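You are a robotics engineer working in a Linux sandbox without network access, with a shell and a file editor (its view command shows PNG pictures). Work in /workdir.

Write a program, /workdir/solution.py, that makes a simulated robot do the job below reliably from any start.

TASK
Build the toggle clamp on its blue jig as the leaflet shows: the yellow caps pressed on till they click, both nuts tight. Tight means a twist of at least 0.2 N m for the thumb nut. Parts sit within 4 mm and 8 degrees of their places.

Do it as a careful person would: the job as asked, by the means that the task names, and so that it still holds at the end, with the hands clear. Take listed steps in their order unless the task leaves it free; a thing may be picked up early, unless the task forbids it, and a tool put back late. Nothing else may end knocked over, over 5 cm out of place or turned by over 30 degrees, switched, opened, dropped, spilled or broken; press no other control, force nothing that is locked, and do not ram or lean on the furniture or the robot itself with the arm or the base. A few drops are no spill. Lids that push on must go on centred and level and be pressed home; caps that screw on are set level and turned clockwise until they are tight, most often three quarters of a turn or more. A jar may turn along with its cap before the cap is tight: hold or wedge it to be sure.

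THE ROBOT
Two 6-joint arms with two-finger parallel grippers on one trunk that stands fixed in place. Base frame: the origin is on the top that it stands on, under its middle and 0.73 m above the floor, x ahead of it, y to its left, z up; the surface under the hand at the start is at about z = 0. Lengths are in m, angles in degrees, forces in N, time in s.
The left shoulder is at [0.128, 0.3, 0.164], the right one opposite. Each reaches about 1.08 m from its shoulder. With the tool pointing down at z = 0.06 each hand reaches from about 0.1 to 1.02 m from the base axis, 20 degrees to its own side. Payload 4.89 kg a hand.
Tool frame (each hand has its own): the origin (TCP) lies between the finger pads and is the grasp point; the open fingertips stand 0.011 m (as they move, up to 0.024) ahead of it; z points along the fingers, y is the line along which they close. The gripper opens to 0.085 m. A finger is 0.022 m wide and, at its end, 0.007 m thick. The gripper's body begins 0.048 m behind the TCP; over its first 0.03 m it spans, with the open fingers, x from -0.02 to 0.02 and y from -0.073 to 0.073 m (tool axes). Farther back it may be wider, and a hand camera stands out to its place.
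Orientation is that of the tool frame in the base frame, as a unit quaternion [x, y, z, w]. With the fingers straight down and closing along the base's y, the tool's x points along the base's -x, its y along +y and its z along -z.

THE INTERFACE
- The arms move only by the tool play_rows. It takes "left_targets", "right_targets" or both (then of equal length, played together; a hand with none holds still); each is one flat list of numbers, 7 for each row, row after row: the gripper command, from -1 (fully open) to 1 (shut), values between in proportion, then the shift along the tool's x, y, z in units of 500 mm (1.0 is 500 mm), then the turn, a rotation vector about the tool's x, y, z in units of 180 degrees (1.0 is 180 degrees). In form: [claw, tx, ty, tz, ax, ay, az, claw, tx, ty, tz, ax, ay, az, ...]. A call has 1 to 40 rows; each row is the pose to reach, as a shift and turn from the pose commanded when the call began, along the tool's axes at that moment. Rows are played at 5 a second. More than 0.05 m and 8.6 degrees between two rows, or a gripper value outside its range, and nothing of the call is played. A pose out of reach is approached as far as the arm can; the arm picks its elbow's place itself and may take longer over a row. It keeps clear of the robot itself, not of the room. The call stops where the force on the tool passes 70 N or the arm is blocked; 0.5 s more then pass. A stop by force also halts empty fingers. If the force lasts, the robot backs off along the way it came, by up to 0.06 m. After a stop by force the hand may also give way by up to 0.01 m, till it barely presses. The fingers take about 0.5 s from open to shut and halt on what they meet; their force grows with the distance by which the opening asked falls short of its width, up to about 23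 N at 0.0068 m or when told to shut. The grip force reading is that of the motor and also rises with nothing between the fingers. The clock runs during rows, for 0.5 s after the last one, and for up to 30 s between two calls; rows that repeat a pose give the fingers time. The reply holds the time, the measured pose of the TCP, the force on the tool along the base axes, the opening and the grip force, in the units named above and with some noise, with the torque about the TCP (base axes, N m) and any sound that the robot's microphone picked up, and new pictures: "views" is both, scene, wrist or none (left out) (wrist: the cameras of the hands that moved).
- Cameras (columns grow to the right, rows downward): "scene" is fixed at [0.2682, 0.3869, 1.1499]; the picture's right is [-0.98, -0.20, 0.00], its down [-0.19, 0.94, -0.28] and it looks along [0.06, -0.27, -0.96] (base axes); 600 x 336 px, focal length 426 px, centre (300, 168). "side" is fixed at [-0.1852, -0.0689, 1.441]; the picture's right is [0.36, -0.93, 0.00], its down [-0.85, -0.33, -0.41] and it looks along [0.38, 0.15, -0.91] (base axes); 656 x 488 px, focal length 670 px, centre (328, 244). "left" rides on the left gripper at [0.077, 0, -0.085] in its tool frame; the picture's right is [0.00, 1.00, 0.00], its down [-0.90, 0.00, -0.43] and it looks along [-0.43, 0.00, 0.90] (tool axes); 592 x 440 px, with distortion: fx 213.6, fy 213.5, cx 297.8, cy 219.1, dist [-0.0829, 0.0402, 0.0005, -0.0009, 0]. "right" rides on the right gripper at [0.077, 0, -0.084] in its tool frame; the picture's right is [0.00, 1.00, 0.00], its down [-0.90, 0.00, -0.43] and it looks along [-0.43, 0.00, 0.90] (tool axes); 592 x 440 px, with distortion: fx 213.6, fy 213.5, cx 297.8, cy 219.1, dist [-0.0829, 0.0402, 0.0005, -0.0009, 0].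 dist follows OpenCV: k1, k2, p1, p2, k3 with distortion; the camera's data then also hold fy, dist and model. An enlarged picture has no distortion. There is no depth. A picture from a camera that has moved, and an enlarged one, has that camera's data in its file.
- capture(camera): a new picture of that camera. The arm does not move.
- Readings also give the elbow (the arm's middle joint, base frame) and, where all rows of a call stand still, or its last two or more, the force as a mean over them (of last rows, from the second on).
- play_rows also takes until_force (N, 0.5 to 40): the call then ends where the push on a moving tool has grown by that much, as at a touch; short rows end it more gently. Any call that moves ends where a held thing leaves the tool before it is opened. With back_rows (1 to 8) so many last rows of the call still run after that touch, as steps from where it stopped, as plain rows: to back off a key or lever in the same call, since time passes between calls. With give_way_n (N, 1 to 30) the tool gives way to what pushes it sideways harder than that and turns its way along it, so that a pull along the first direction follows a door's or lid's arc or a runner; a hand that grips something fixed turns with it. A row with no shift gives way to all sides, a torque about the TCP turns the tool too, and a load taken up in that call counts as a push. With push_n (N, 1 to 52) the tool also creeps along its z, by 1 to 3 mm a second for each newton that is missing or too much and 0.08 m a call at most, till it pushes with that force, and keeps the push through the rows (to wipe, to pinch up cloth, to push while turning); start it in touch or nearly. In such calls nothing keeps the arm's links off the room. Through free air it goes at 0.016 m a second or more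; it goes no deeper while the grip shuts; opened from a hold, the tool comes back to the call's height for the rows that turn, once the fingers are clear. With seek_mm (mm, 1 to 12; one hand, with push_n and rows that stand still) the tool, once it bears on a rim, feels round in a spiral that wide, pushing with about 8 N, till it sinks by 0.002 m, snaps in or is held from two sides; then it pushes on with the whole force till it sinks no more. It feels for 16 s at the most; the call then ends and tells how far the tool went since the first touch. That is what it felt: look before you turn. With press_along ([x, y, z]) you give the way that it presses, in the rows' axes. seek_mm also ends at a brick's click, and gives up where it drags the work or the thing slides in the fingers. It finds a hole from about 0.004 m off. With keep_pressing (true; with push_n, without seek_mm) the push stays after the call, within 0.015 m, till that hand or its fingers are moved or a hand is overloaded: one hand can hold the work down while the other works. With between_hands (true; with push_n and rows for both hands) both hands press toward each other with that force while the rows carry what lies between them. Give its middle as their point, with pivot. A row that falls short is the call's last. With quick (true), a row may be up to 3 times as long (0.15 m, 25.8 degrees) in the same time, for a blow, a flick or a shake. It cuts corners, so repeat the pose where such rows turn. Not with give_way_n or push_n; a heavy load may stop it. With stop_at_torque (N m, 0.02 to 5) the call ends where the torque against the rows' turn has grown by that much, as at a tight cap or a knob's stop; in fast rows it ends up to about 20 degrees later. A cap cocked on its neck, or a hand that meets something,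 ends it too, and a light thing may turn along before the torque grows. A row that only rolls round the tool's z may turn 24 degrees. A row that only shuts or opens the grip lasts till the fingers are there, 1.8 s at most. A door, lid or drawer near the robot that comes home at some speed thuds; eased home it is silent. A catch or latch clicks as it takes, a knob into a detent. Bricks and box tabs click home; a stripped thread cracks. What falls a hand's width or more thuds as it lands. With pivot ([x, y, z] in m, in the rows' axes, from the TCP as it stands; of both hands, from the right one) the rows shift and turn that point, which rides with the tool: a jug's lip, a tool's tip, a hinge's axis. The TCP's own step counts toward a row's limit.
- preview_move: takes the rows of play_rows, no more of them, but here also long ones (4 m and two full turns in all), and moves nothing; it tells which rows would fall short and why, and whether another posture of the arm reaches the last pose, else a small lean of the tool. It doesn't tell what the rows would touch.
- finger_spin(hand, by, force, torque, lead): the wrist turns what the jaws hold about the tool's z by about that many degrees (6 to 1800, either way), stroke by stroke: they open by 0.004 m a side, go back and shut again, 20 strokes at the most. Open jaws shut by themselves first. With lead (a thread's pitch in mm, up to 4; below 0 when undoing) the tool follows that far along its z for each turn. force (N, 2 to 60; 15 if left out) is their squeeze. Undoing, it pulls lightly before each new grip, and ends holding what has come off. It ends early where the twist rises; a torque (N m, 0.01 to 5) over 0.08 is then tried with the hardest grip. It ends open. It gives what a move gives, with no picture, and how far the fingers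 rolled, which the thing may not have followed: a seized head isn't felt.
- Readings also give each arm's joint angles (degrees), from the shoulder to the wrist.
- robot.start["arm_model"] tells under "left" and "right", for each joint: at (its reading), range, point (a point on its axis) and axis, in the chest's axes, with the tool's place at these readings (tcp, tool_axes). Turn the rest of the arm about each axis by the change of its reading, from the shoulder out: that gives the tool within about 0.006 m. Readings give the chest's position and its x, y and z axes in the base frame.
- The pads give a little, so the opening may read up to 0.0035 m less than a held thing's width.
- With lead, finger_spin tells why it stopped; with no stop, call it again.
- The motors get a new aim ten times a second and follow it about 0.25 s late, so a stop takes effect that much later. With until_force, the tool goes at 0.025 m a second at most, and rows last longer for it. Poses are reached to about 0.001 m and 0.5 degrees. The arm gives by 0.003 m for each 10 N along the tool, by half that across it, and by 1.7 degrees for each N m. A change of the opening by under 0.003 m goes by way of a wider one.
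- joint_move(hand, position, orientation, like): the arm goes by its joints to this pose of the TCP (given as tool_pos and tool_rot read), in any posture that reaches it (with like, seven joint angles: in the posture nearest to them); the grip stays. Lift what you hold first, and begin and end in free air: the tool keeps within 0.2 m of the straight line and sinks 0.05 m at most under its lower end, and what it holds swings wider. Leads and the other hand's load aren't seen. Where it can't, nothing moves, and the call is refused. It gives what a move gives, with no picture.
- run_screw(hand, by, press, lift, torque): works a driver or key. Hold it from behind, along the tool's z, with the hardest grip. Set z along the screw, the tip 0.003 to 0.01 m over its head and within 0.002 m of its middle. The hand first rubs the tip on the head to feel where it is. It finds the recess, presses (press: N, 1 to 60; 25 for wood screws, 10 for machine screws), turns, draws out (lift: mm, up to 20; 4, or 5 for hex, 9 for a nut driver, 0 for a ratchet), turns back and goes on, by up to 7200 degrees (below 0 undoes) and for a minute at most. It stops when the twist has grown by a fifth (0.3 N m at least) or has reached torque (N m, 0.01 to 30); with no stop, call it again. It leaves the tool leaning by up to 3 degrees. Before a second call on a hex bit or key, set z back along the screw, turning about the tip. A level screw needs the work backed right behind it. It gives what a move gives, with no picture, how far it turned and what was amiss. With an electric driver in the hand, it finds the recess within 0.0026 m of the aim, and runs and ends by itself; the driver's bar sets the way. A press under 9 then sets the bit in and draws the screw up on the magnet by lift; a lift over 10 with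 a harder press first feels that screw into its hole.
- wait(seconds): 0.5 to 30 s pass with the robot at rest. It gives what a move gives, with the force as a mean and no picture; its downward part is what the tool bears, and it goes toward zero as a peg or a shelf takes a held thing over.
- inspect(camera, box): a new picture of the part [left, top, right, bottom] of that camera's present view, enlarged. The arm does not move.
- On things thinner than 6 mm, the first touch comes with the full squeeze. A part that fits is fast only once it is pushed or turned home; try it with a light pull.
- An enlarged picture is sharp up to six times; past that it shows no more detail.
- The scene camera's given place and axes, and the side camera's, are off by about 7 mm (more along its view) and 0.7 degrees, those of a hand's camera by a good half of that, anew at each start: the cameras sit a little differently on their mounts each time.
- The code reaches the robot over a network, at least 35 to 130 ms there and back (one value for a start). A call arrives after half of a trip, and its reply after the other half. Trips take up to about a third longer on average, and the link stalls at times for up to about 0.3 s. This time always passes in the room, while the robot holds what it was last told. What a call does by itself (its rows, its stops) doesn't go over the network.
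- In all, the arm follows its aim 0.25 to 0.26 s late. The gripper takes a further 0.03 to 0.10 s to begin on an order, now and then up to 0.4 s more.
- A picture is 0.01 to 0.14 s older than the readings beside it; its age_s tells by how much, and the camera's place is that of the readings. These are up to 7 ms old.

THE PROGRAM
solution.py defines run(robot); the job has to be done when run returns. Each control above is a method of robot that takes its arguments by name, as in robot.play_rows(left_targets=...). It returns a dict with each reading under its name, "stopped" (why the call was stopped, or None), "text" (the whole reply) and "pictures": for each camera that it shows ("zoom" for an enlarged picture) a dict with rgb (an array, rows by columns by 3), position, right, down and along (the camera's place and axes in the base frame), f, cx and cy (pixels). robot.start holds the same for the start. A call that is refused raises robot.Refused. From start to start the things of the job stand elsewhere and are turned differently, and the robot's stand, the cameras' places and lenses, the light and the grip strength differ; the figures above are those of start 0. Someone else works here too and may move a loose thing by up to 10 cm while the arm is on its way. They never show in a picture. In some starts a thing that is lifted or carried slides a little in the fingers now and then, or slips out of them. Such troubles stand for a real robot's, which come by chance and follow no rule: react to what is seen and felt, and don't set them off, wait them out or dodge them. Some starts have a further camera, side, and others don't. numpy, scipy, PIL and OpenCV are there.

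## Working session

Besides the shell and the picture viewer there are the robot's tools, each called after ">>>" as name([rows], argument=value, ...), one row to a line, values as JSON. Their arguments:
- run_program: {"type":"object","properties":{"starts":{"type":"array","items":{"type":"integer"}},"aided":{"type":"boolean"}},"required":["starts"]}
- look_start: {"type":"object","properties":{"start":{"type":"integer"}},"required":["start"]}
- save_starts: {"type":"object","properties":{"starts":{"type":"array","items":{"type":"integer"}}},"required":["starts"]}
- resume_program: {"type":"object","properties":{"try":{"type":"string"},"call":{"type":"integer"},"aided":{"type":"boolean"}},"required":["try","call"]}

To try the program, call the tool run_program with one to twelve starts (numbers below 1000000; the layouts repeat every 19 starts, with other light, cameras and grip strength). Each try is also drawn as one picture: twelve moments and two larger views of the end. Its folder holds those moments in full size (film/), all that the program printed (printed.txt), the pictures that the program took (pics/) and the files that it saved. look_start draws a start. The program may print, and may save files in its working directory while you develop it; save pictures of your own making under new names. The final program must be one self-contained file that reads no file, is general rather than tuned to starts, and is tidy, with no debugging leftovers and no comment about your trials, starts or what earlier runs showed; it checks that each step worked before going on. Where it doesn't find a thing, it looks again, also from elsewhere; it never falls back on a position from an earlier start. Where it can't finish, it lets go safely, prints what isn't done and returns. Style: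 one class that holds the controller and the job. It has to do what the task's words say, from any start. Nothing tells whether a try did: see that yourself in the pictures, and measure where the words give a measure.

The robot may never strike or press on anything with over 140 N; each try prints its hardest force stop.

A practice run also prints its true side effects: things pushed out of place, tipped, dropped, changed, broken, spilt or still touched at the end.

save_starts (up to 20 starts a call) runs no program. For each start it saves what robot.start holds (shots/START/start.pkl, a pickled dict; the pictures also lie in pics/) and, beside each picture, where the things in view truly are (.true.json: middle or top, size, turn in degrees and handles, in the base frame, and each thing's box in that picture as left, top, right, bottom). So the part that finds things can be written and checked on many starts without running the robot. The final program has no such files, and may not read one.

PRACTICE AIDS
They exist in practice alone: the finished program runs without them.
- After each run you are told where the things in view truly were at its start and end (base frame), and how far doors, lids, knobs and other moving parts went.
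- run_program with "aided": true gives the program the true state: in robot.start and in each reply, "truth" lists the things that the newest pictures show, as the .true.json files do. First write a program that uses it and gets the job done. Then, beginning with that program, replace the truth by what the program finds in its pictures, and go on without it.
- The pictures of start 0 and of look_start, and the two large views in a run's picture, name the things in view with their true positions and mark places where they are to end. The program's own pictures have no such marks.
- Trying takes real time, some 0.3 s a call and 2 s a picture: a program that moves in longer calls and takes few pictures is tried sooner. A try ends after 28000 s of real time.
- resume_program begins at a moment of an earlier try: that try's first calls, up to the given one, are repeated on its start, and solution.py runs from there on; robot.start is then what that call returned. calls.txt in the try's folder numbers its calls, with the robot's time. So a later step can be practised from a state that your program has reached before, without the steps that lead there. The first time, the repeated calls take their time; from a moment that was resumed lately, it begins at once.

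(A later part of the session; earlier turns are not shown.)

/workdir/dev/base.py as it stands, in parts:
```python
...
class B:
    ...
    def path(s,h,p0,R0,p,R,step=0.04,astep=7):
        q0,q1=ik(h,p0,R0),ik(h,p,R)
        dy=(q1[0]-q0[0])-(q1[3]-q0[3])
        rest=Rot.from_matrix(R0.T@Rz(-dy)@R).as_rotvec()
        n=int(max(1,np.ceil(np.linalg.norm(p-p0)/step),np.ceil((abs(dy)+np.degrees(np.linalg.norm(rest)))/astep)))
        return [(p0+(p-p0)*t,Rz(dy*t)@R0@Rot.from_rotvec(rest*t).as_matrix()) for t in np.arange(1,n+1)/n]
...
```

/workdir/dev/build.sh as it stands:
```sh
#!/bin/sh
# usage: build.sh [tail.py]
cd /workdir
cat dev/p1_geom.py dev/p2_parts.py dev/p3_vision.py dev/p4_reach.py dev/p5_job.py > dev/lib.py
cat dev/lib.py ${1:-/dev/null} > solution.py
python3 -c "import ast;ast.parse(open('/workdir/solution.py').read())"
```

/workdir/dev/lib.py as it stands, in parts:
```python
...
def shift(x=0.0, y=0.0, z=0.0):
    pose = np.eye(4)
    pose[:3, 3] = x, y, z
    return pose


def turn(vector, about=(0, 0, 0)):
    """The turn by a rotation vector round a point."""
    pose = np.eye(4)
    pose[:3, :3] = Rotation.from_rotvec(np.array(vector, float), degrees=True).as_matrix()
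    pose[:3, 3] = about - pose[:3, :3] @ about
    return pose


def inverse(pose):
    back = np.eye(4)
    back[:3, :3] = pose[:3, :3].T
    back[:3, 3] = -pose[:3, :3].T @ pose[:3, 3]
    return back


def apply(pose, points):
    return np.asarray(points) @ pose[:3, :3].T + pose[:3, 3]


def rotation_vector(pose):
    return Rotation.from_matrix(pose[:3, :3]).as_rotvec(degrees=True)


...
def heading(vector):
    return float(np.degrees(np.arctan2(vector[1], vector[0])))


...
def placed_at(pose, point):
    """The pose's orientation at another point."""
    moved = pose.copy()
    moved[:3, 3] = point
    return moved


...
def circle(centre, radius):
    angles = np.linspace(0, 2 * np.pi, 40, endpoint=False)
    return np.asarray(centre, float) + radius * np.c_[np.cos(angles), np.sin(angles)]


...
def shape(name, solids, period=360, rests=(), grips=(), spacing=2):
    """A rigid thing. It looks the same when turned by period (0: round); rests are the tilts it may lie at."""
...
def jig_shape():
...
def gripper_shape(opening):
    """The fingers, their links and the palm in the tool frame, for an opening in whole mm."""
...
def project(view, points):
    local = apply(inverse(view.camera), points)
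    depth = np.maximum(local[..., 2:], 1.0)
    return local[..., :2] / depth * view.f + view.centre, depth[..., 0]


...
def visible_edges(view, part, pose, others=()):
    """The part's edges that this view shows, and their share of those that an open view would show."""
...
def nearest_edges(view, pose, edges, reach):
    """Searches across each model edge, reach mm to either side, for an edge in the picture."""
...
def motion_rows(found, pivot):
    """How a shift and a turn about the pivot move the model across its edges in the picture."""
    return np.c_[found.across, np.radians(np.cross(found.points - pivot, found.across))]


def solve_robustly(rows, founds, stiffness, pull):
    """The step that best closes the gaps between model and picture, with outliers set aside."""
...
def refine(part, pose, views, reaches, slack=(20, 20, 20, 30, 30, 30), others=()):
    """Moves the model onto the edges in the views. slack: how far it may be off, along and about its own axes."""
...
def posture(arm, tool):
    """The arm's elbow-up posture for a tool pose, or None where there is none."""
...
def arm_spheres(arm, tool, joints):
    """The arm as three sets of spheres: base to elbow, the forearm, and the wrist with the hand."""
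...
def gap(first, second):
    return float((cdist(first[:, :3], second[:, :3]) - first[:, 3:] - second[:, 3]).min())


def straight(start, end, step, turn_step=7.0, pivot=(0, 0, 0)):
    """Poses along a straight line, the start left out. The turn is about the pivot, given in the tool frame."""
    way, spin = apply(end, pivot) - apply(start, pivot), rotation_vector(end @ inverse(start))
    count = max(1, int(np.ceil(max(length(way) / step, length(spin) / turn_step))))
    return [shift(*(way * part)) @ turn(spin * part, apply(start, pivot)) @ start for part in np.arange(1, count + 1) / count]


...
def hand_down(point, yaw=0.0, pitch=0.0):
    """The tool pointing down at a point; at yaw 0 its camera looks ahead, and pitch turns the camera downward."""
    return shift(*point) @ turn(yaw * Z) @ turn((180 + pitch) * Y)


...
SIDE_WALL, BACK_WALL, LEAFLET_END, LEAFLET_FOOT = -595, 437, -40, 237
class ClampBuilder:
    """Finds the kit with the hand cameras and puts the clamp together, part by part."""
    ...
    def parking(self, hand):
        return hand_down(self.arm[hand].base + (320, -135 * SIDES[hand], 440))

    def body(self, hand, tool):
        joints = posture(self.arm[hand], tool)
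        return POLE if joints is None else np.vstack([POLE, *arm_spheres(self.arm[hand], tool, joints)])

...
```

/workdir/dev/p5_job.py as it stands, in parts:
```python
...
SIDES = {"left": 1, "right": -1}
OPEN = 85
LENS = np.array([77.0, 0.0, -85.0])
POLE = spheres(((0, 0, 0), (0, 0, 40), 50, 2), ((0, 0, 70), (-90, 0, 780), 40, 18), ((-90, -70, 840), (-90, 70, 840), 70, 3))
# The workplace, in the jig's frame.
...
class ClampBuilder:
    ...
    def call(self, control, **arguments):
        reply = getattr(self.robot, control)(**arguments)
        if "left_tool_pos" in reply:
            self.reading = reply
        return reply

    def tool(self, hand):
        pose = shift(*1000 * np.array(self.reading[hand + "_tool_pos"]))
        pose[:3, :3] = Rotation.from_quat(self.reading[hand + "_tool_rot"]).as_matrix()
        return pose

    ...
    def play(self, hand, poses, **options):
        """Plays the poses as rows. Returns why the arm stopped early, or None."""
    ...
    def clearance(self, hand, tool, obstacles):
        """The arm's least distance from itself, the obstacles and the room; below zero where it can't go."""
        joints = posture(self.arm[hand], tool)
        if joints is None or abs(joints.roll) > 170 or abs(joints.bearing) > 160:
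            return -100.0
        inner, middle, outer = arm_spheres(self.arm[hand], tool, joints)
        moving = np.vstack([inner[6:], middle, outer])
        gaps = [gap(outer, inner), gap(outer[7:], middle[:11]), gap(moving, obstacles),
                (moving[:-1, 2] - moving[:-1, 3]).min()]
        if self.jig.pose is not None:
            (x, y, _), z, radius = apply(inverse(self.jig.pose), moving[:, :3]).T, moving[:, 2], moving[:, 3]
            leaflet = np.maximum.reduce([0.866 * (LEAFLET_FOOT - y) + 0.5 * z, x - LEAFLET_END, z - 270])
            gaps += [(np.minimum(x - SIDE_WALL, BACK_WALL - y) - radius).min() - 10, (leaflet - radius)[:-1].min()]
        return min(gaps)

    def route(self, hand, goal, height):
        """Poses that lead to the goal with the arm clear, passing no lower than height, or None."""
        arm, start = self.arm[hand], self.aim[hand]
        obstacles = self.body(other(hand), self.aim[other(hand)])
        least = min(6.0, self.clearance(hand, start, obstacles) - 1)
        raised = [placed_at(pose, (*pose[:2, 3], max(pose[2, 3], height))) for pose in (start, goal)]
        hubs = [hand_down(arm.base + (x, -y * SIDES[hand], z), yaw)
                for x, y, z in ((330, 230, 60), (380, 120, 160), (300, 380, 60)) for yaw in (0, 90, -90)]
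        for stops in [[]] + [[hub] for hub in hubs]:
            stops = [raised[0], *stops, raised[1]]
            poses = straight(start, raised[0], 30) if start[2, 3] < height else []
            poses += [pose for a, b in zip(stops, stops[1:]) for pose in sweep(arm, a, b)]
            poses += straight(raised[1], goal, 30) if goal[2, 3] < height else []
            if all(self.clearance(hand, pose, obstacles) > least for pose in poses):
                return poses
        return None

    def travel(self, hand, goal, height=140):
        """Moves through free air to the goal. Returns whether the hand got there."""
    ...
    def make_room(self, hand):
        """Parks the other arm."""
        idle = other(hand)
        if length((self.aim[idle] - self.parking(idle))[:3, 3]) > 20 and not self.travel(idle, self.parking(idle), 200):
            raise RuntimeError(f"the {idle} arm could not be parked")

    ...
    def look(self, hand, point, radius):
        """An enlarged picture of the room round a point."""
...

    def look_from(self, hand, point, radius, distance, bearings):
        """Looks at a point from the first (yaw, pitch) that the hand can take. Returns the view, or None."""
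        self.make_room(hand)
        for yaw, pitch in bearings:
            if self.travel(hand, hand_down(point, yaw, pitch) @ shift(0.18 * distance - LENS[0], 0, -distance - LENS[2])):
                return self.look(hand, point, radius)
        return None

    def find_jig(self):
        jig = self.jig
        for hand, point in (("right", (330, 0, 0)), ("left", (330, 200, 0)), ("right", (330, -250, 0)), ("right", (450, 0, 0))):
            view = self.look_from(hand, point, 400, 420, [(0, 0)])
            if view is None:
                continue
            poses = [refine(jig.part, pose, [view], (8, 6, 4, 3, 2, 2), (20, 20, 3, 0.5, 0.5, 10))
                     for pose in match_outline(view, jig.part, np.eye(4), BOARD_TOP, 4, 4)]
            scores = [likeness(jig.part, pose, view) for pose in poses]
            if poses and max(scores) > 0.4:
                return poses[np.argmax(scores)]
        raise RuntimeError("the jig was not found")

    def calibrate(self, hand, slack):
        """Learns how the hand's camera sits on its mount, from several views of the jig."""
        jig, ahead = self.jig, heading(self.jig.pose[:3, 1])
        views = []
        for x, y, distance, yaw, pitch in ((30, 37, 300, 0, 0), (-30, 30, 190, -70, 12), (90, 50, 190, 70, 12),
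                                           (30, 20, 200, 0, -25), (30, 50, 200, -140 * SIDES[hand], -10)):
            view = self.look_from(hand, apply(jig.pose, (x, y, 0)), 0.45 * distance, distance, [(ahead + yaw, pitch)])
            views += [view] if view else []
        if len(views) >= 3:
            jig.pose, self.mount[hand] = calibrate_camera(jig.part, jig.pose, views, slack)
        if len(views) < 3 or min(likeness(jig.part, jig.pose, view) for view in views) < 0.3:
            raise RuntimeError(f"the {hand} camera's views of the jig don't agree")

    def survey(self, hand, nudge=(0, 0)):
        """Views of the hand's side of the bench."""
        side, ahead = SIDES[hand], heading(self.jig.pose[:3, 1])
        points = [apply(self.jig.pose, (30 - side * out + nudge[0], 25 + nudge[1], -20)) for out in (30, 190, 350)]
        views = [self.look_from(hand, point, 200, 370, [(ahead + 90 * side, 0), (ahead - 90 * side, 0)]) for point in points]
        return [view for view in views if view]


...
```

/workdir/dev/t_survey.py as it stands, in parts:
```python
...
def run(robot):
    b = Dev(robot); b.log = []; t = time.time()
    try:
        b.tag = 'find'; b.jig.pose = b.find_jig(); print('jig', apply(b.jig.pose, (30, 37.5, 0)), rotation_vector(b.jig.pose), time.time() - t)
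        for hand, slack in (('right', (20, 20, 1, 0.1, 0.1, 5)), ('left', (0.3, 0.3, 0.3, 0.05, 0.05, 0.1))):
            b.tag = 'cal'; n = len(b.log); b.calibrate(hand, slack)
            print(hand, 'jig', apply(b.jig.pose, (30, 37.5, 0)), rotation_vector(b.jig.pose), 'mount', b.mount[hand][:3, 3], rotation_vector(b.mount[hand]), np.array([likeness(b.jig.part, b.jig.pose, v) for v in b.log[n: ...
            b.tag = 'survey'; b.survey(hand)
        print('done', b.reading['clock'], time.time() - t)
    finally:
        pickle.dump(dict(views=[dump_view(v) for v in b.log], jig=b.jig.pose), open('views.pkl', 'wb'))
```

>>> run_program(starts=[0,12])

```text
start 0: the program ran to its end; ended at 82 s after 46 calls; force stops 0; side effects: none; picture: runs/008_start0/film.png
truly, at the start (base frame, m): clamp foot middle [0.297, 0.333, 0.032], turned -127.0 degrees; clamp arm middle [0.548, 0.133, 0.023], turned 4.0 degrees; short link middle [0.186, 0.391, 0.015], turned -58.0 degrees; clamp handle middle [0.425, -0.276, 0.017], turned 178.0 degrees; cover strap middle [0.553, 0.015, 0.014], turned -134.0 degrees; pivot cap middle [0.22, 0.167, 0.016], turned -20.0 degrees; pivot cap middle [0.169, 0.097, 0.006], turned 34.0 degrees; thumb nut middle [0.235, -0.194, 0.017], turned -79.0 degrees; thumb nut middle [0.42, -0.169, 0.017], turned 70.0 degrees; toggle clamp leaflet middle [0.649, 0.43, 0.133], turned -91.0 degrees; clamp jig middle [0.35, 0.07, 0.025], turned -90.0 degrees; toggle clamp kit board middle [0.373, 0.07, 0.006], turned -90.0 degrees
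truly, at the end (base frame, m): clamp foot middle [0.297, 0.333, 0.032], turned -127.0 degrees; clamp arm middle [0.548, 0.133, 0.023], turned 4.0 degrees; short link middle [0.186, 0.391, 0.015], turned -58.0 degrees; clamp handle middle [0.425, -0.276, 0.017], turned 178.0 degrees; cover strap middle [0.553, 0.015, 0.014], turned -134.0 degrees; pivot cap middle [0.22, 0.167, 0.016], turned -20.0 degrees; pivot cap middle [0.169, 0.097, 0.006], turned 34.0 degrees; thumb nut middle [0.235, -0.194, 0.017], turned -79.0 degrees; thumb nut middle [0.42, -0.169, 0.017], turned 70.0 degrees; toggle clamp leaflet middle [0.649, 0.43, 0.133], turned -91.0 degrees; clamp jig middle [0.35, 0.07, 0.025], turned -90.0 degrees
jig [349.13  70.68  28.86] [  0.12   0.08 -90.29] 6.988848447799683
right jig [350.47  69.79  25.5 ] [  0.08   0.01 -89.97] mount [-0.84 -0.29  3.66] [-0.02  0.07 -0.32] [0.95 0.96 0.91 0.92 0.96]
left jig [350.6   69.29  24.68] [  0.03  -0.03 -89.78] mount [ 1.02 -1.63 -7.07] [ 0.07  0.22 -0.44] [0.93 0.88 0.93 0.85 0.94]
done 82.0 89.206552028656

start 12: the program ran to its end; ended at 91 s after 45 calls; force stops 0; side effects: none; picture: runs/008_start12/film.png
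truly, at the start (base frame, m): clamp foot middle [0.286, 0.189, 0.032], turned -51.0 degrees; clamp arm middle [0.417, 0.209, 0.025], turned -87.0 degrees; short link middle [0.18, 0.177, 0.015], turned 51.0 degrees; clamp handle middle [0.519, -0.428, 0.017], turned 41.0 degrees; cover strap middle [0.319, -0.406, 0.018], turned -59.0 degrees; pivot cap middle [0.155, -0.135, 0.006], turned 28.0 degrees; pivot cap middle [0.195, -0.37, 0.008], turned 91.0 degrees; thumb nut middle [0.372, -0.282, 0.017], turned -60.0 degrees; thumb nut middle [0.199, -0.311, 0.007], turned 175.0 degrees; clamp jig middle [0.351, -0.08, 0.025], turned -90.0 degrees; toggle clamp kit board middle [0.373, -0.08, 0.006], turned -90.0 degrees
truly, at the end (base frame, m): clamp foot middle [0.286, 0.189, 0.032], turned -51.0 degrees; clamp arm middle [0.417, 0.209, 0.025], turned -87.0 degrees; short link middle [0.18, 0.177, 0.015], turned 51.0 degrees; clamp handle middle [0.519, -0.428, 0.017], turned 41.0 degrees; cover strap middle [0.319, -0.406, 0.018], turned -59.0 degrees; pivot cap middle [0.155, -0.135, 0.006], turned 28.0 degrees; pivot cap middle [0.195, -0.37, 0.008], turned 91.0 degrees; thumb nut middle [0.372, -0.282, 0.017], turned -60.0 degrees; thumb nut middle [0.199, -0.311, 0.007], turned 175.0 degrees; toggle clamp leaflet middle [0.649, 0.278, 0.133], turned -90.0 degrees; clamp jig middle [0.351, -0.08, 0.025], turned -90.0 degrees
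jig [346.69 -82.91  27.74] [  0.02  -0.26 -90.12] 12.659105062484741
right jig [350.2  -79.68  25.79] [  0.04  -0.08 -89.75] mount [1.47 2.5  2.39] [-0.05  0.39 -0.24] [0.95 0.96 0.92 0.94 0.94]
left jig [349.49 -79.85  24.78] [  0.05  -0.09 -89.9 ] mount [-1.43  1.25  1.47] [-0.05 -0.28  0.04] [0.89 0.91 0.92 0.81 0.9 ]
travel failed left [336.67 120.52 289.67] 90.10130976156783 3.586137515322548 [336.6 -40.8 289.5]
done 91.3 96.82604098320007
```

```bash
cd /workdir; cat > dev/off.py <<'E'
import sys; sys.path.insert(0,'/workdir/dev')
from lib import *
import pickle, glob, json, time
np.set_printoptions(suppress=True,precision=2,linewidth=220)
def load(path):
    d=pickle.load(open(path,'rb')); vs=[]
    for v in d['views']:
        v=dict(v); v['rgb']=cv2.imdecode(v['rgb'],1); vs.append(Record(cache={},gripper=gripper_shape(v['opening']),**v))
    d['views']=vs; return d
def draw(view,items=(),k=2,others=()):
    im=cv2.resize(view.rgb,None,fx=k,fy=k,interpolation=cv2.INTER_CUBIC)
    cols=[(255,0,255),(0,255,0),(0,255,255),(255,128,0),(255,0,0)]
    for i,(part,pose) in enumerate(items):
        e=visible_edges(view,part,pose,others)[0]
        if len(e)==0: continue
        for p in project(view,apply(pose,e[:,:3]))[0]:
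            q=(p+0.5)*k-0.5
            cv2.circle(im,(int(round(q[0]*16)),int(round(q[1]*16))),12,cols[i%5],-1,cv2.LINE_AA,4)
    return im
def sheet(ims,out,ncols,w=None):
    h=max(i.shape[0] for i in ims); ww=max(i.shape[1] for i in ims)
    ims=[np.pad(i,((0,h-i.shape[0]),(0,ww-i.shape[1]),(0,0))) for i in ims]
    while len(ims)%ncols: ims.append(np.zeros_like(ims[0]))
    m=np.vstack([np.hstack(ims[i:i+ncols]) for i in range(0,len(ims),ncols)])
    if w: m=cv2.resize(m,None,fx=w/m.shape[1],fy=w/m.shape[1],interpolation=cv2.INTER_AREA)
    cv2.imwrite(out,m[...,::-1])
E
python3 - <<'E'
import sys; sys.path.insert(0,'dev')
from off import *
d=load('runs/008_start0/views.pkl'); jig=jig_shape()
sheet([draw(v,[(jig,d['jig'])] if v.tag!='survey' else [],1) for v in d['views']],'tmp/a.png',4,1900)
E
```

```text
(no output)
```

View /workdir/tmp/a.png

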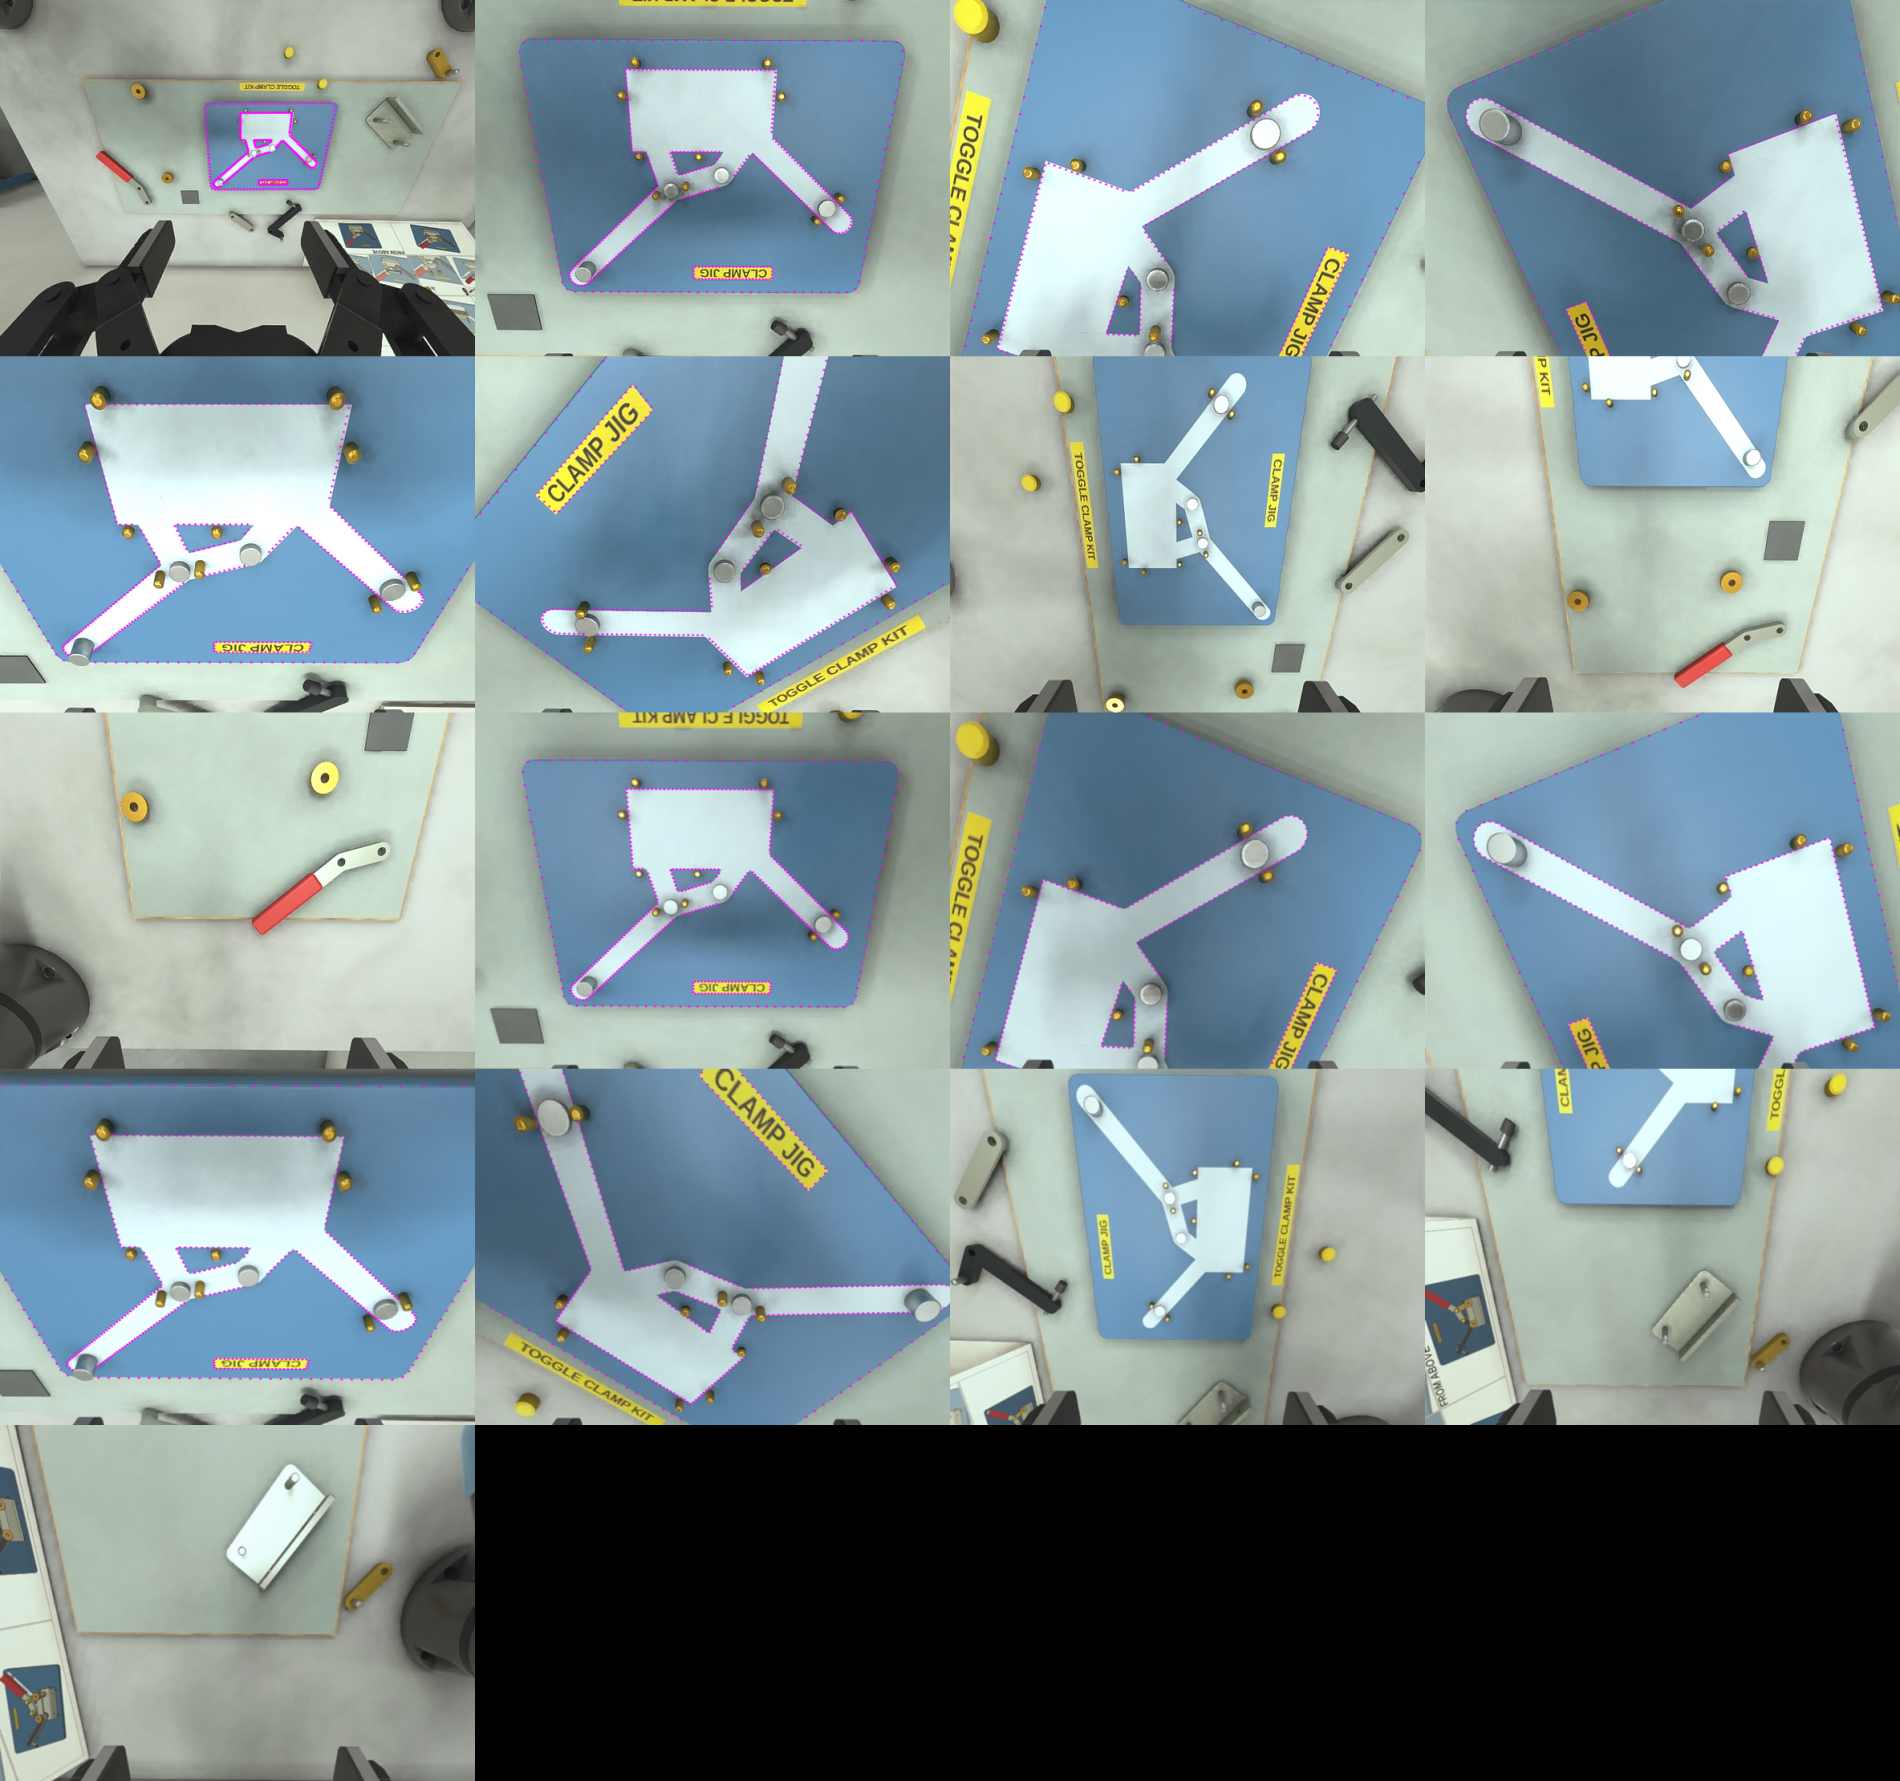

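```bash
cd /workdir; cat > dev/o_cal.py <<'E'
from off import *
jig=jig_shape()
def cal(views,pose,free_f=False,free_c=False,slack=(20,20,20,5,5,5),its=(4,3,2,1.5,1,.7,.5,.5,.5,.5,.5,.5),scale=False):
    mount=np.eye(4); first=pose; f0=[v.f for v in views]; ff=0
    mount=inverse(views[0].nominal)@views[0].camera
    prior=np.diag(1/np.r_[slack,6,6,6,1,1,1,1 if free_f else 1e-5]**2)
    for reach in its:
        pivot,founds,rows=apply(pose,jig.centre),[],[]
        for v in views:
            e=visible_edges(v,jig,pose)[0]; f=nearest_edges(v,pose,e,reach); founds.append(f)
            cr=motion_rows(f,v.camera[:3,3])@np.kron(np.eye(2),v.camera[:3,:3])
            depth=apply(inverse(v.camera),f.points)[:,2]
            rows.append(np.c_[motion_rows(f,pivot),-cr,-cr[:,2]*depth/100])
        strayed=np.r_[apply(first,jig.centre)-pivot,rotation_vector(first@inverse(pose)),-mount[:3,3],-rotation_vector(mount),-ff]
        step=solve_robustly(np.vstack(rows),founds,prior,prior@strayed)
        pose=shift(*step[:3])@turn(step[3:6],pivot)@pose; mount=mount@shift(*step[6:9])@turn(step[9:12]); ff+=step[12]
        for v,f in zip(views,f0): v.camera=v.nominal@mount; v.f=f*(1+ff/100)
    rms=[np.median(np.abs(f.offset)) for f in founds]
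    per=[refine(jig,pose,[v],(.7,.5,.5,.5),(20,20,20,5,5,5)) for v in views]
    print('  jig',apply(pose,(30,37.5,0)),rotation_vector(pose),'mount',mount[:3,3],rotation_vector(mount),'f%',round(ff,2),'med',np.array(rms))
    if VERB:
        for p in per: print('      ',apply(p,jig.centre)-apply(pose,jig.centre),rotation_vector(p@inverse(pose)))
    for v,f in zip(views,f0): v.f=f
VERB=len(sys.argv)>2
for p in sorted(glob.glob(sys.argv[1])):
    d=load(p); print(p)
    for h in('right','left'):
        vs=[v for v in d['views'] if v.tag=='cal' and v.hand==h]
        cal(vs,d['jig']); cal(vs,d['jig'],True)
E
cd dev; python3 o_cal.py '../runs/008*/views.pkl' v
```

```text
../runs/008_start0/views.pkl
  jig [350.46  69.79  25.48] [  0.07  -0.01 -89.98] mount [-0.83 -0.3   3.67] [-0.02  0.07 -0.32] f% -0.0 med [0.06 0.04 0.07 0.05 0.06]
       [0.01 0.07 0.02] [-0.1  -0.02  0.01]
       [0.05 0.06 0.01] [ 0.14  0.07 -0.01]
       [ 0.09 -0.12 -0.13] [-0.2   0.06 -0.01]
       [-0.05 -0.01 -0.02] [-0.04  0.12 -0.01]
       [-0.02  0.04  0.22] [-0.06 -0.07 -0.01]
  jig [350.46  69.79  25.5 ] [  0.08  -0.01 -89.98] mount [-0.83 -0.35  3.82] [-0.03  0.07 -0.32] f% -0.09 med [0.06 0.04 0.07 0.05 0.06]
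       [0.   0.06 0.07] [-0.1  -0.04  0.01]
       [0.05 0.06 0.02] [ 0.12  0.06 -0.01]
       [ 0.09 -0.12 -0.13] [-0.18  0.05 -0.01]
       [-0.04 -0.01 -0.03] [-0.04  0.12 -0.01]
       [-0.02  0.04  0.2 ] [-0.05 -0.04 -0.01]
  jig [350.6   69.28  24.58] [ -0.08  -0.05 -89.73] mount [ 0.97 -1.66 -7.  ] [ 0.07  0.23 -0.49] f% -0.0 med [0.1  0.12 0.05 0.1  0.07]
       [ 0.04 -0.07  0.31] [0.06 0.1  0.  ]
       [-0.05  0.1  -0.48] [ 0.29 -0.05 -0.01]
       [ 0.02  0.06 -0.12] [-0.09  0.17 -0.02]
       [-0.04 -0.06 -0.02] [ 0.02  0.09 -0.01]
       [ 0.04 -0.06  0.18] [ 0.1  -0.18  0.02]
  jig [350.59  69.28  24.63] [ -0.08  -0.05 -89.74] mount [ 0.97 -1.77 -6.57] [ 0.04  0.23 -0.48] f% -0.25 med [0.12 0.11 0.05 0.1  0.06]
       [ 0.01 -0.08  0.49] [ 0.07  0.04 -0.  ]
       [-0.05  0.1  -0.43] [ 0.23 -0.07 -0.01]
       [ 0.02  0.06 -0.09] [-0.03  0.16 -0.01]
       [-0.03 -0.06 -0.03] [ 0.02  0.08 -0.02]
       [ 0.03 -0.06  0.12] [ 0.05 -0.12  0.03]
../runs/008_start12/views.pkl
  jig [350.2  -79.68  25.76] [  0.05  -0.02 -89.74] mount [1.44 2.51 2.41] [-0.04  0.4  -0.24] f% -0.0 med [0.06 0.04 0.07 0.08 0.06]
       [-0.   -0.04  0.  ] [0.03 0.04 0.01]
       [-0.02 -0.03 -0.18] [ 0.12 -0.06 -0.02]
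       [ 0.18 -0.18  0.07] [-0.05  0.16 -0.03]
       [ 0.01  0.07 -0.08] [-0.01  0.    0.02]
       [0.02 0.02 0.19] [-0.02  0.08  0.01]
  jig [350.2  -79.69  25.77] [  0.05  -0.02 -89.74] mount [1.45 2.46 2.56] [-0.06  0.4  -0.24] f% -0.09 med [0.07 0.05 0.06 0.07 0.06]
       [-0.02 -0.05  0.07] [0.03 0.02 0.01]
       [-0.02 -0.03 -0.17] [ 0.09 -0.06 -0.03]
       [ 0.18 -0.18  0.08] [-0.03  0.15 -0.03]
       [ 0.02  0.07 -0.09] [-0.01  0.    0.02]
       [0.02 0.02 0.17] [-0.01  0.11  0.01]
  jig [349.47 -79.85  24.52] [  0.08  -0.13 -89.96] mount [-1.31  1.19  1.71] [-0.03 -0.32  0.09] f% 0.0 med [0.15 0.07 0.06 0.12 0.11]
       [-0.06  0.1   0.48] [-0.07  0.09 -0.02]
       [ 0.13  0.15 -0.05] [-0.07  0.19  0.01]
       [ 0.08 -0.05 -0.16] [ 0.06  0.1  -0.01]
       [-0.06 -0.03  0.1 ] [-0.   -0.02 -0.03]
       [-0.01 -0.06 -0.01] [-0.07  0.28 -0.  ]
  jig [349.48 -79.85  24.52] [  0.08  -0.11 -89.95] mount [-1.31  1.28  1.27] [-0.   -0.32  0.08] f% 0.24 med [0.13 0.07 0.07 0.14 0.09]
       [-0.03  0.1   0.31] [-0.08  0.13 -0.02]
       [ 0.13  0.15 -0.08] [-0.02  0.19  0.01]
       [ 0.08 -0.04 -0.18] [-0.    0.1  -0.01]
       [-0.11 -0.03  0.14] [-0.02 -0.04 -0.03]
       [-0.   -0.06  0.05] [-0.02  0.21 -0.01]
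```

```bash
cd /workdir/dev; python3 - <<'E'
from off import *
r=Record(start=pickle.load(open('../shots/12/start.pkl','rb')))
b=ClampBuilder(r); d=load('../runs/008_start12/views.pkl'); b.jig.pose=d['jig']
t=hand_down((336.67,120.52,289.67),90)
j=posture(b.arm['left'],t); print(j)
inner,middle,outer=arm_spheres(b.arm['left'],t,j)
moving=np.vstack([inner[6:],middle,outer])
print(gap(outer,inner),gap(outer[7:],middle[:11]),gap(moving,b.body('right',b.parking('right'))))
(x,y,_),z,radius=apply(inverse(b.jig.pose),moving[:,:3]).T,moving[:,2],moving[:,3]
print((x-SIDE_WALL-radius).min())
E
```

```text
namespace(bearing=np.float64(-28.086749057988037), roll=np.float64(-118.08674905798803), wrist=array([336.67, 120.52, 531.75]), link=array([ 0.88, -0.47, -0.  ]), inward=array([-0.47, -0.88, -0.  ]), elbow=array([-32.11, 469.16, 576.21]), knuckle=array([311.54, 285.77, 531.75]))
266.6950898726032 110.20873301604777 185.86247426104336
13.585388657268254
```

```bash
cd /workdir; python3 - <<'E'
import re
s=open('dev/p5_job.py').read()
s=s.replace("- radius).min() - 10, (leaflet","- radius).min() - 3, (leaflet")
s=s.replace('''    def look_from(self, hand, point, radius, distance, bearings):
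        """Looks at a point from the first (yaw, pitch) that the hand can take. Returns the view, or None."""
        self.make_room(hand)
        for yaw, pitch in bearings:
            if self.travel(hand, hand_down(point, yaw, pitch) @ shift(0.18 * distance - LENS[0], 0, -distance - LENS[2])):
                return self.look(hand, point, radius)
        return None
''','''    def look_from(self, hand, point, radius, distance, yaw, pitch=0):
        """Looks at a point from this side, or from the nearest that the hand can take. Returns the view, or None."""
        self.make_room(hand)
        back = shift(0.18 * distance - LENS[0], 0, -distance - LENS[2])
        for aside in (0, 30, -30, 180, 60, -60, 90, -90, 135, -135):
            for lean in (0, -15, 15):
                if self.travel(hand, hand_down(point, yaw + aside, pitch + lean) @ back):
                    return self.look(hand, point, radius)
        return None
''')
s=s.replace("self.look_from(hand, point, 400, 420, [(0, 0)])","self.look_from(hand, point, 400, 420, 0)")
s=s.replace("distance, [(ahead + yaw, pitch)])","distance, ahead + yaw, pitch)")
s=s.replace("[(ahead + 90 * side, 0), (ahead - 90 * side, 0)]","ahead + 90 * side")
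s=s.replace('''        least = min(6.0, self.clearance(hand, start, obstacles) - 1)
''','''        if self.clearance(hand, goal, obstacles) < MARGIN:
            return None
        least = min(MARGIN, self.clearance(hand, start, obstacles)) - 1
''').replace("OPEN = 85\n","OPEN = 85\nMARGIN = 6.0\n")
open('dev/p5_job.py','w').write(s)
s=open('dev/t_survey.py').read()
s=s.replace("""(('right', (20, 20, 1, 0.1, 0.1, 5)), ('left', (0.3, 0.3, 0.3, 0.05, 0.05, 0.1)))""","""(('right', (20, 20, 5, 0.02, 0.02, 5)), ('left', (20, 20, 5, 0.02, 0.02, 5)))""")
s=s.replace("""            b.tag = 'survey'""","""            p = apply(b.jig.pose, (30, 85, 0)); b.jaws[hand] = 0; b.travel(hand, hand_down(p + 30 * Z), 100)
            b.play(hand, straight(b.aim[hand], hand_down(p + 18 * Z), 1), until_force=3); r = b.call('wait', seconds=1); f = r[hand + '_contact_force'][2]
            print('   touch', b.tool(hand)[2, 3] - p[2], f, b.tool(hand)[2, 3] - p[2]); b.travel(hand, hand_down(p + 80 * Z), 100); b.jaws[hand] = OPEN
            b.tag = 'survey'""")
s=s.replace("b.jig.pose = b.find_jig();","p = b.find_jig(); b.jig.pose = placed_at(turn(heading(p[:3, 0]) * Z), p[:3, 3]);")
open('dev/t_survey.py','w').write(s)
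E
dev/build.sh dev/t_survey.py
```

```text
(no output)
```

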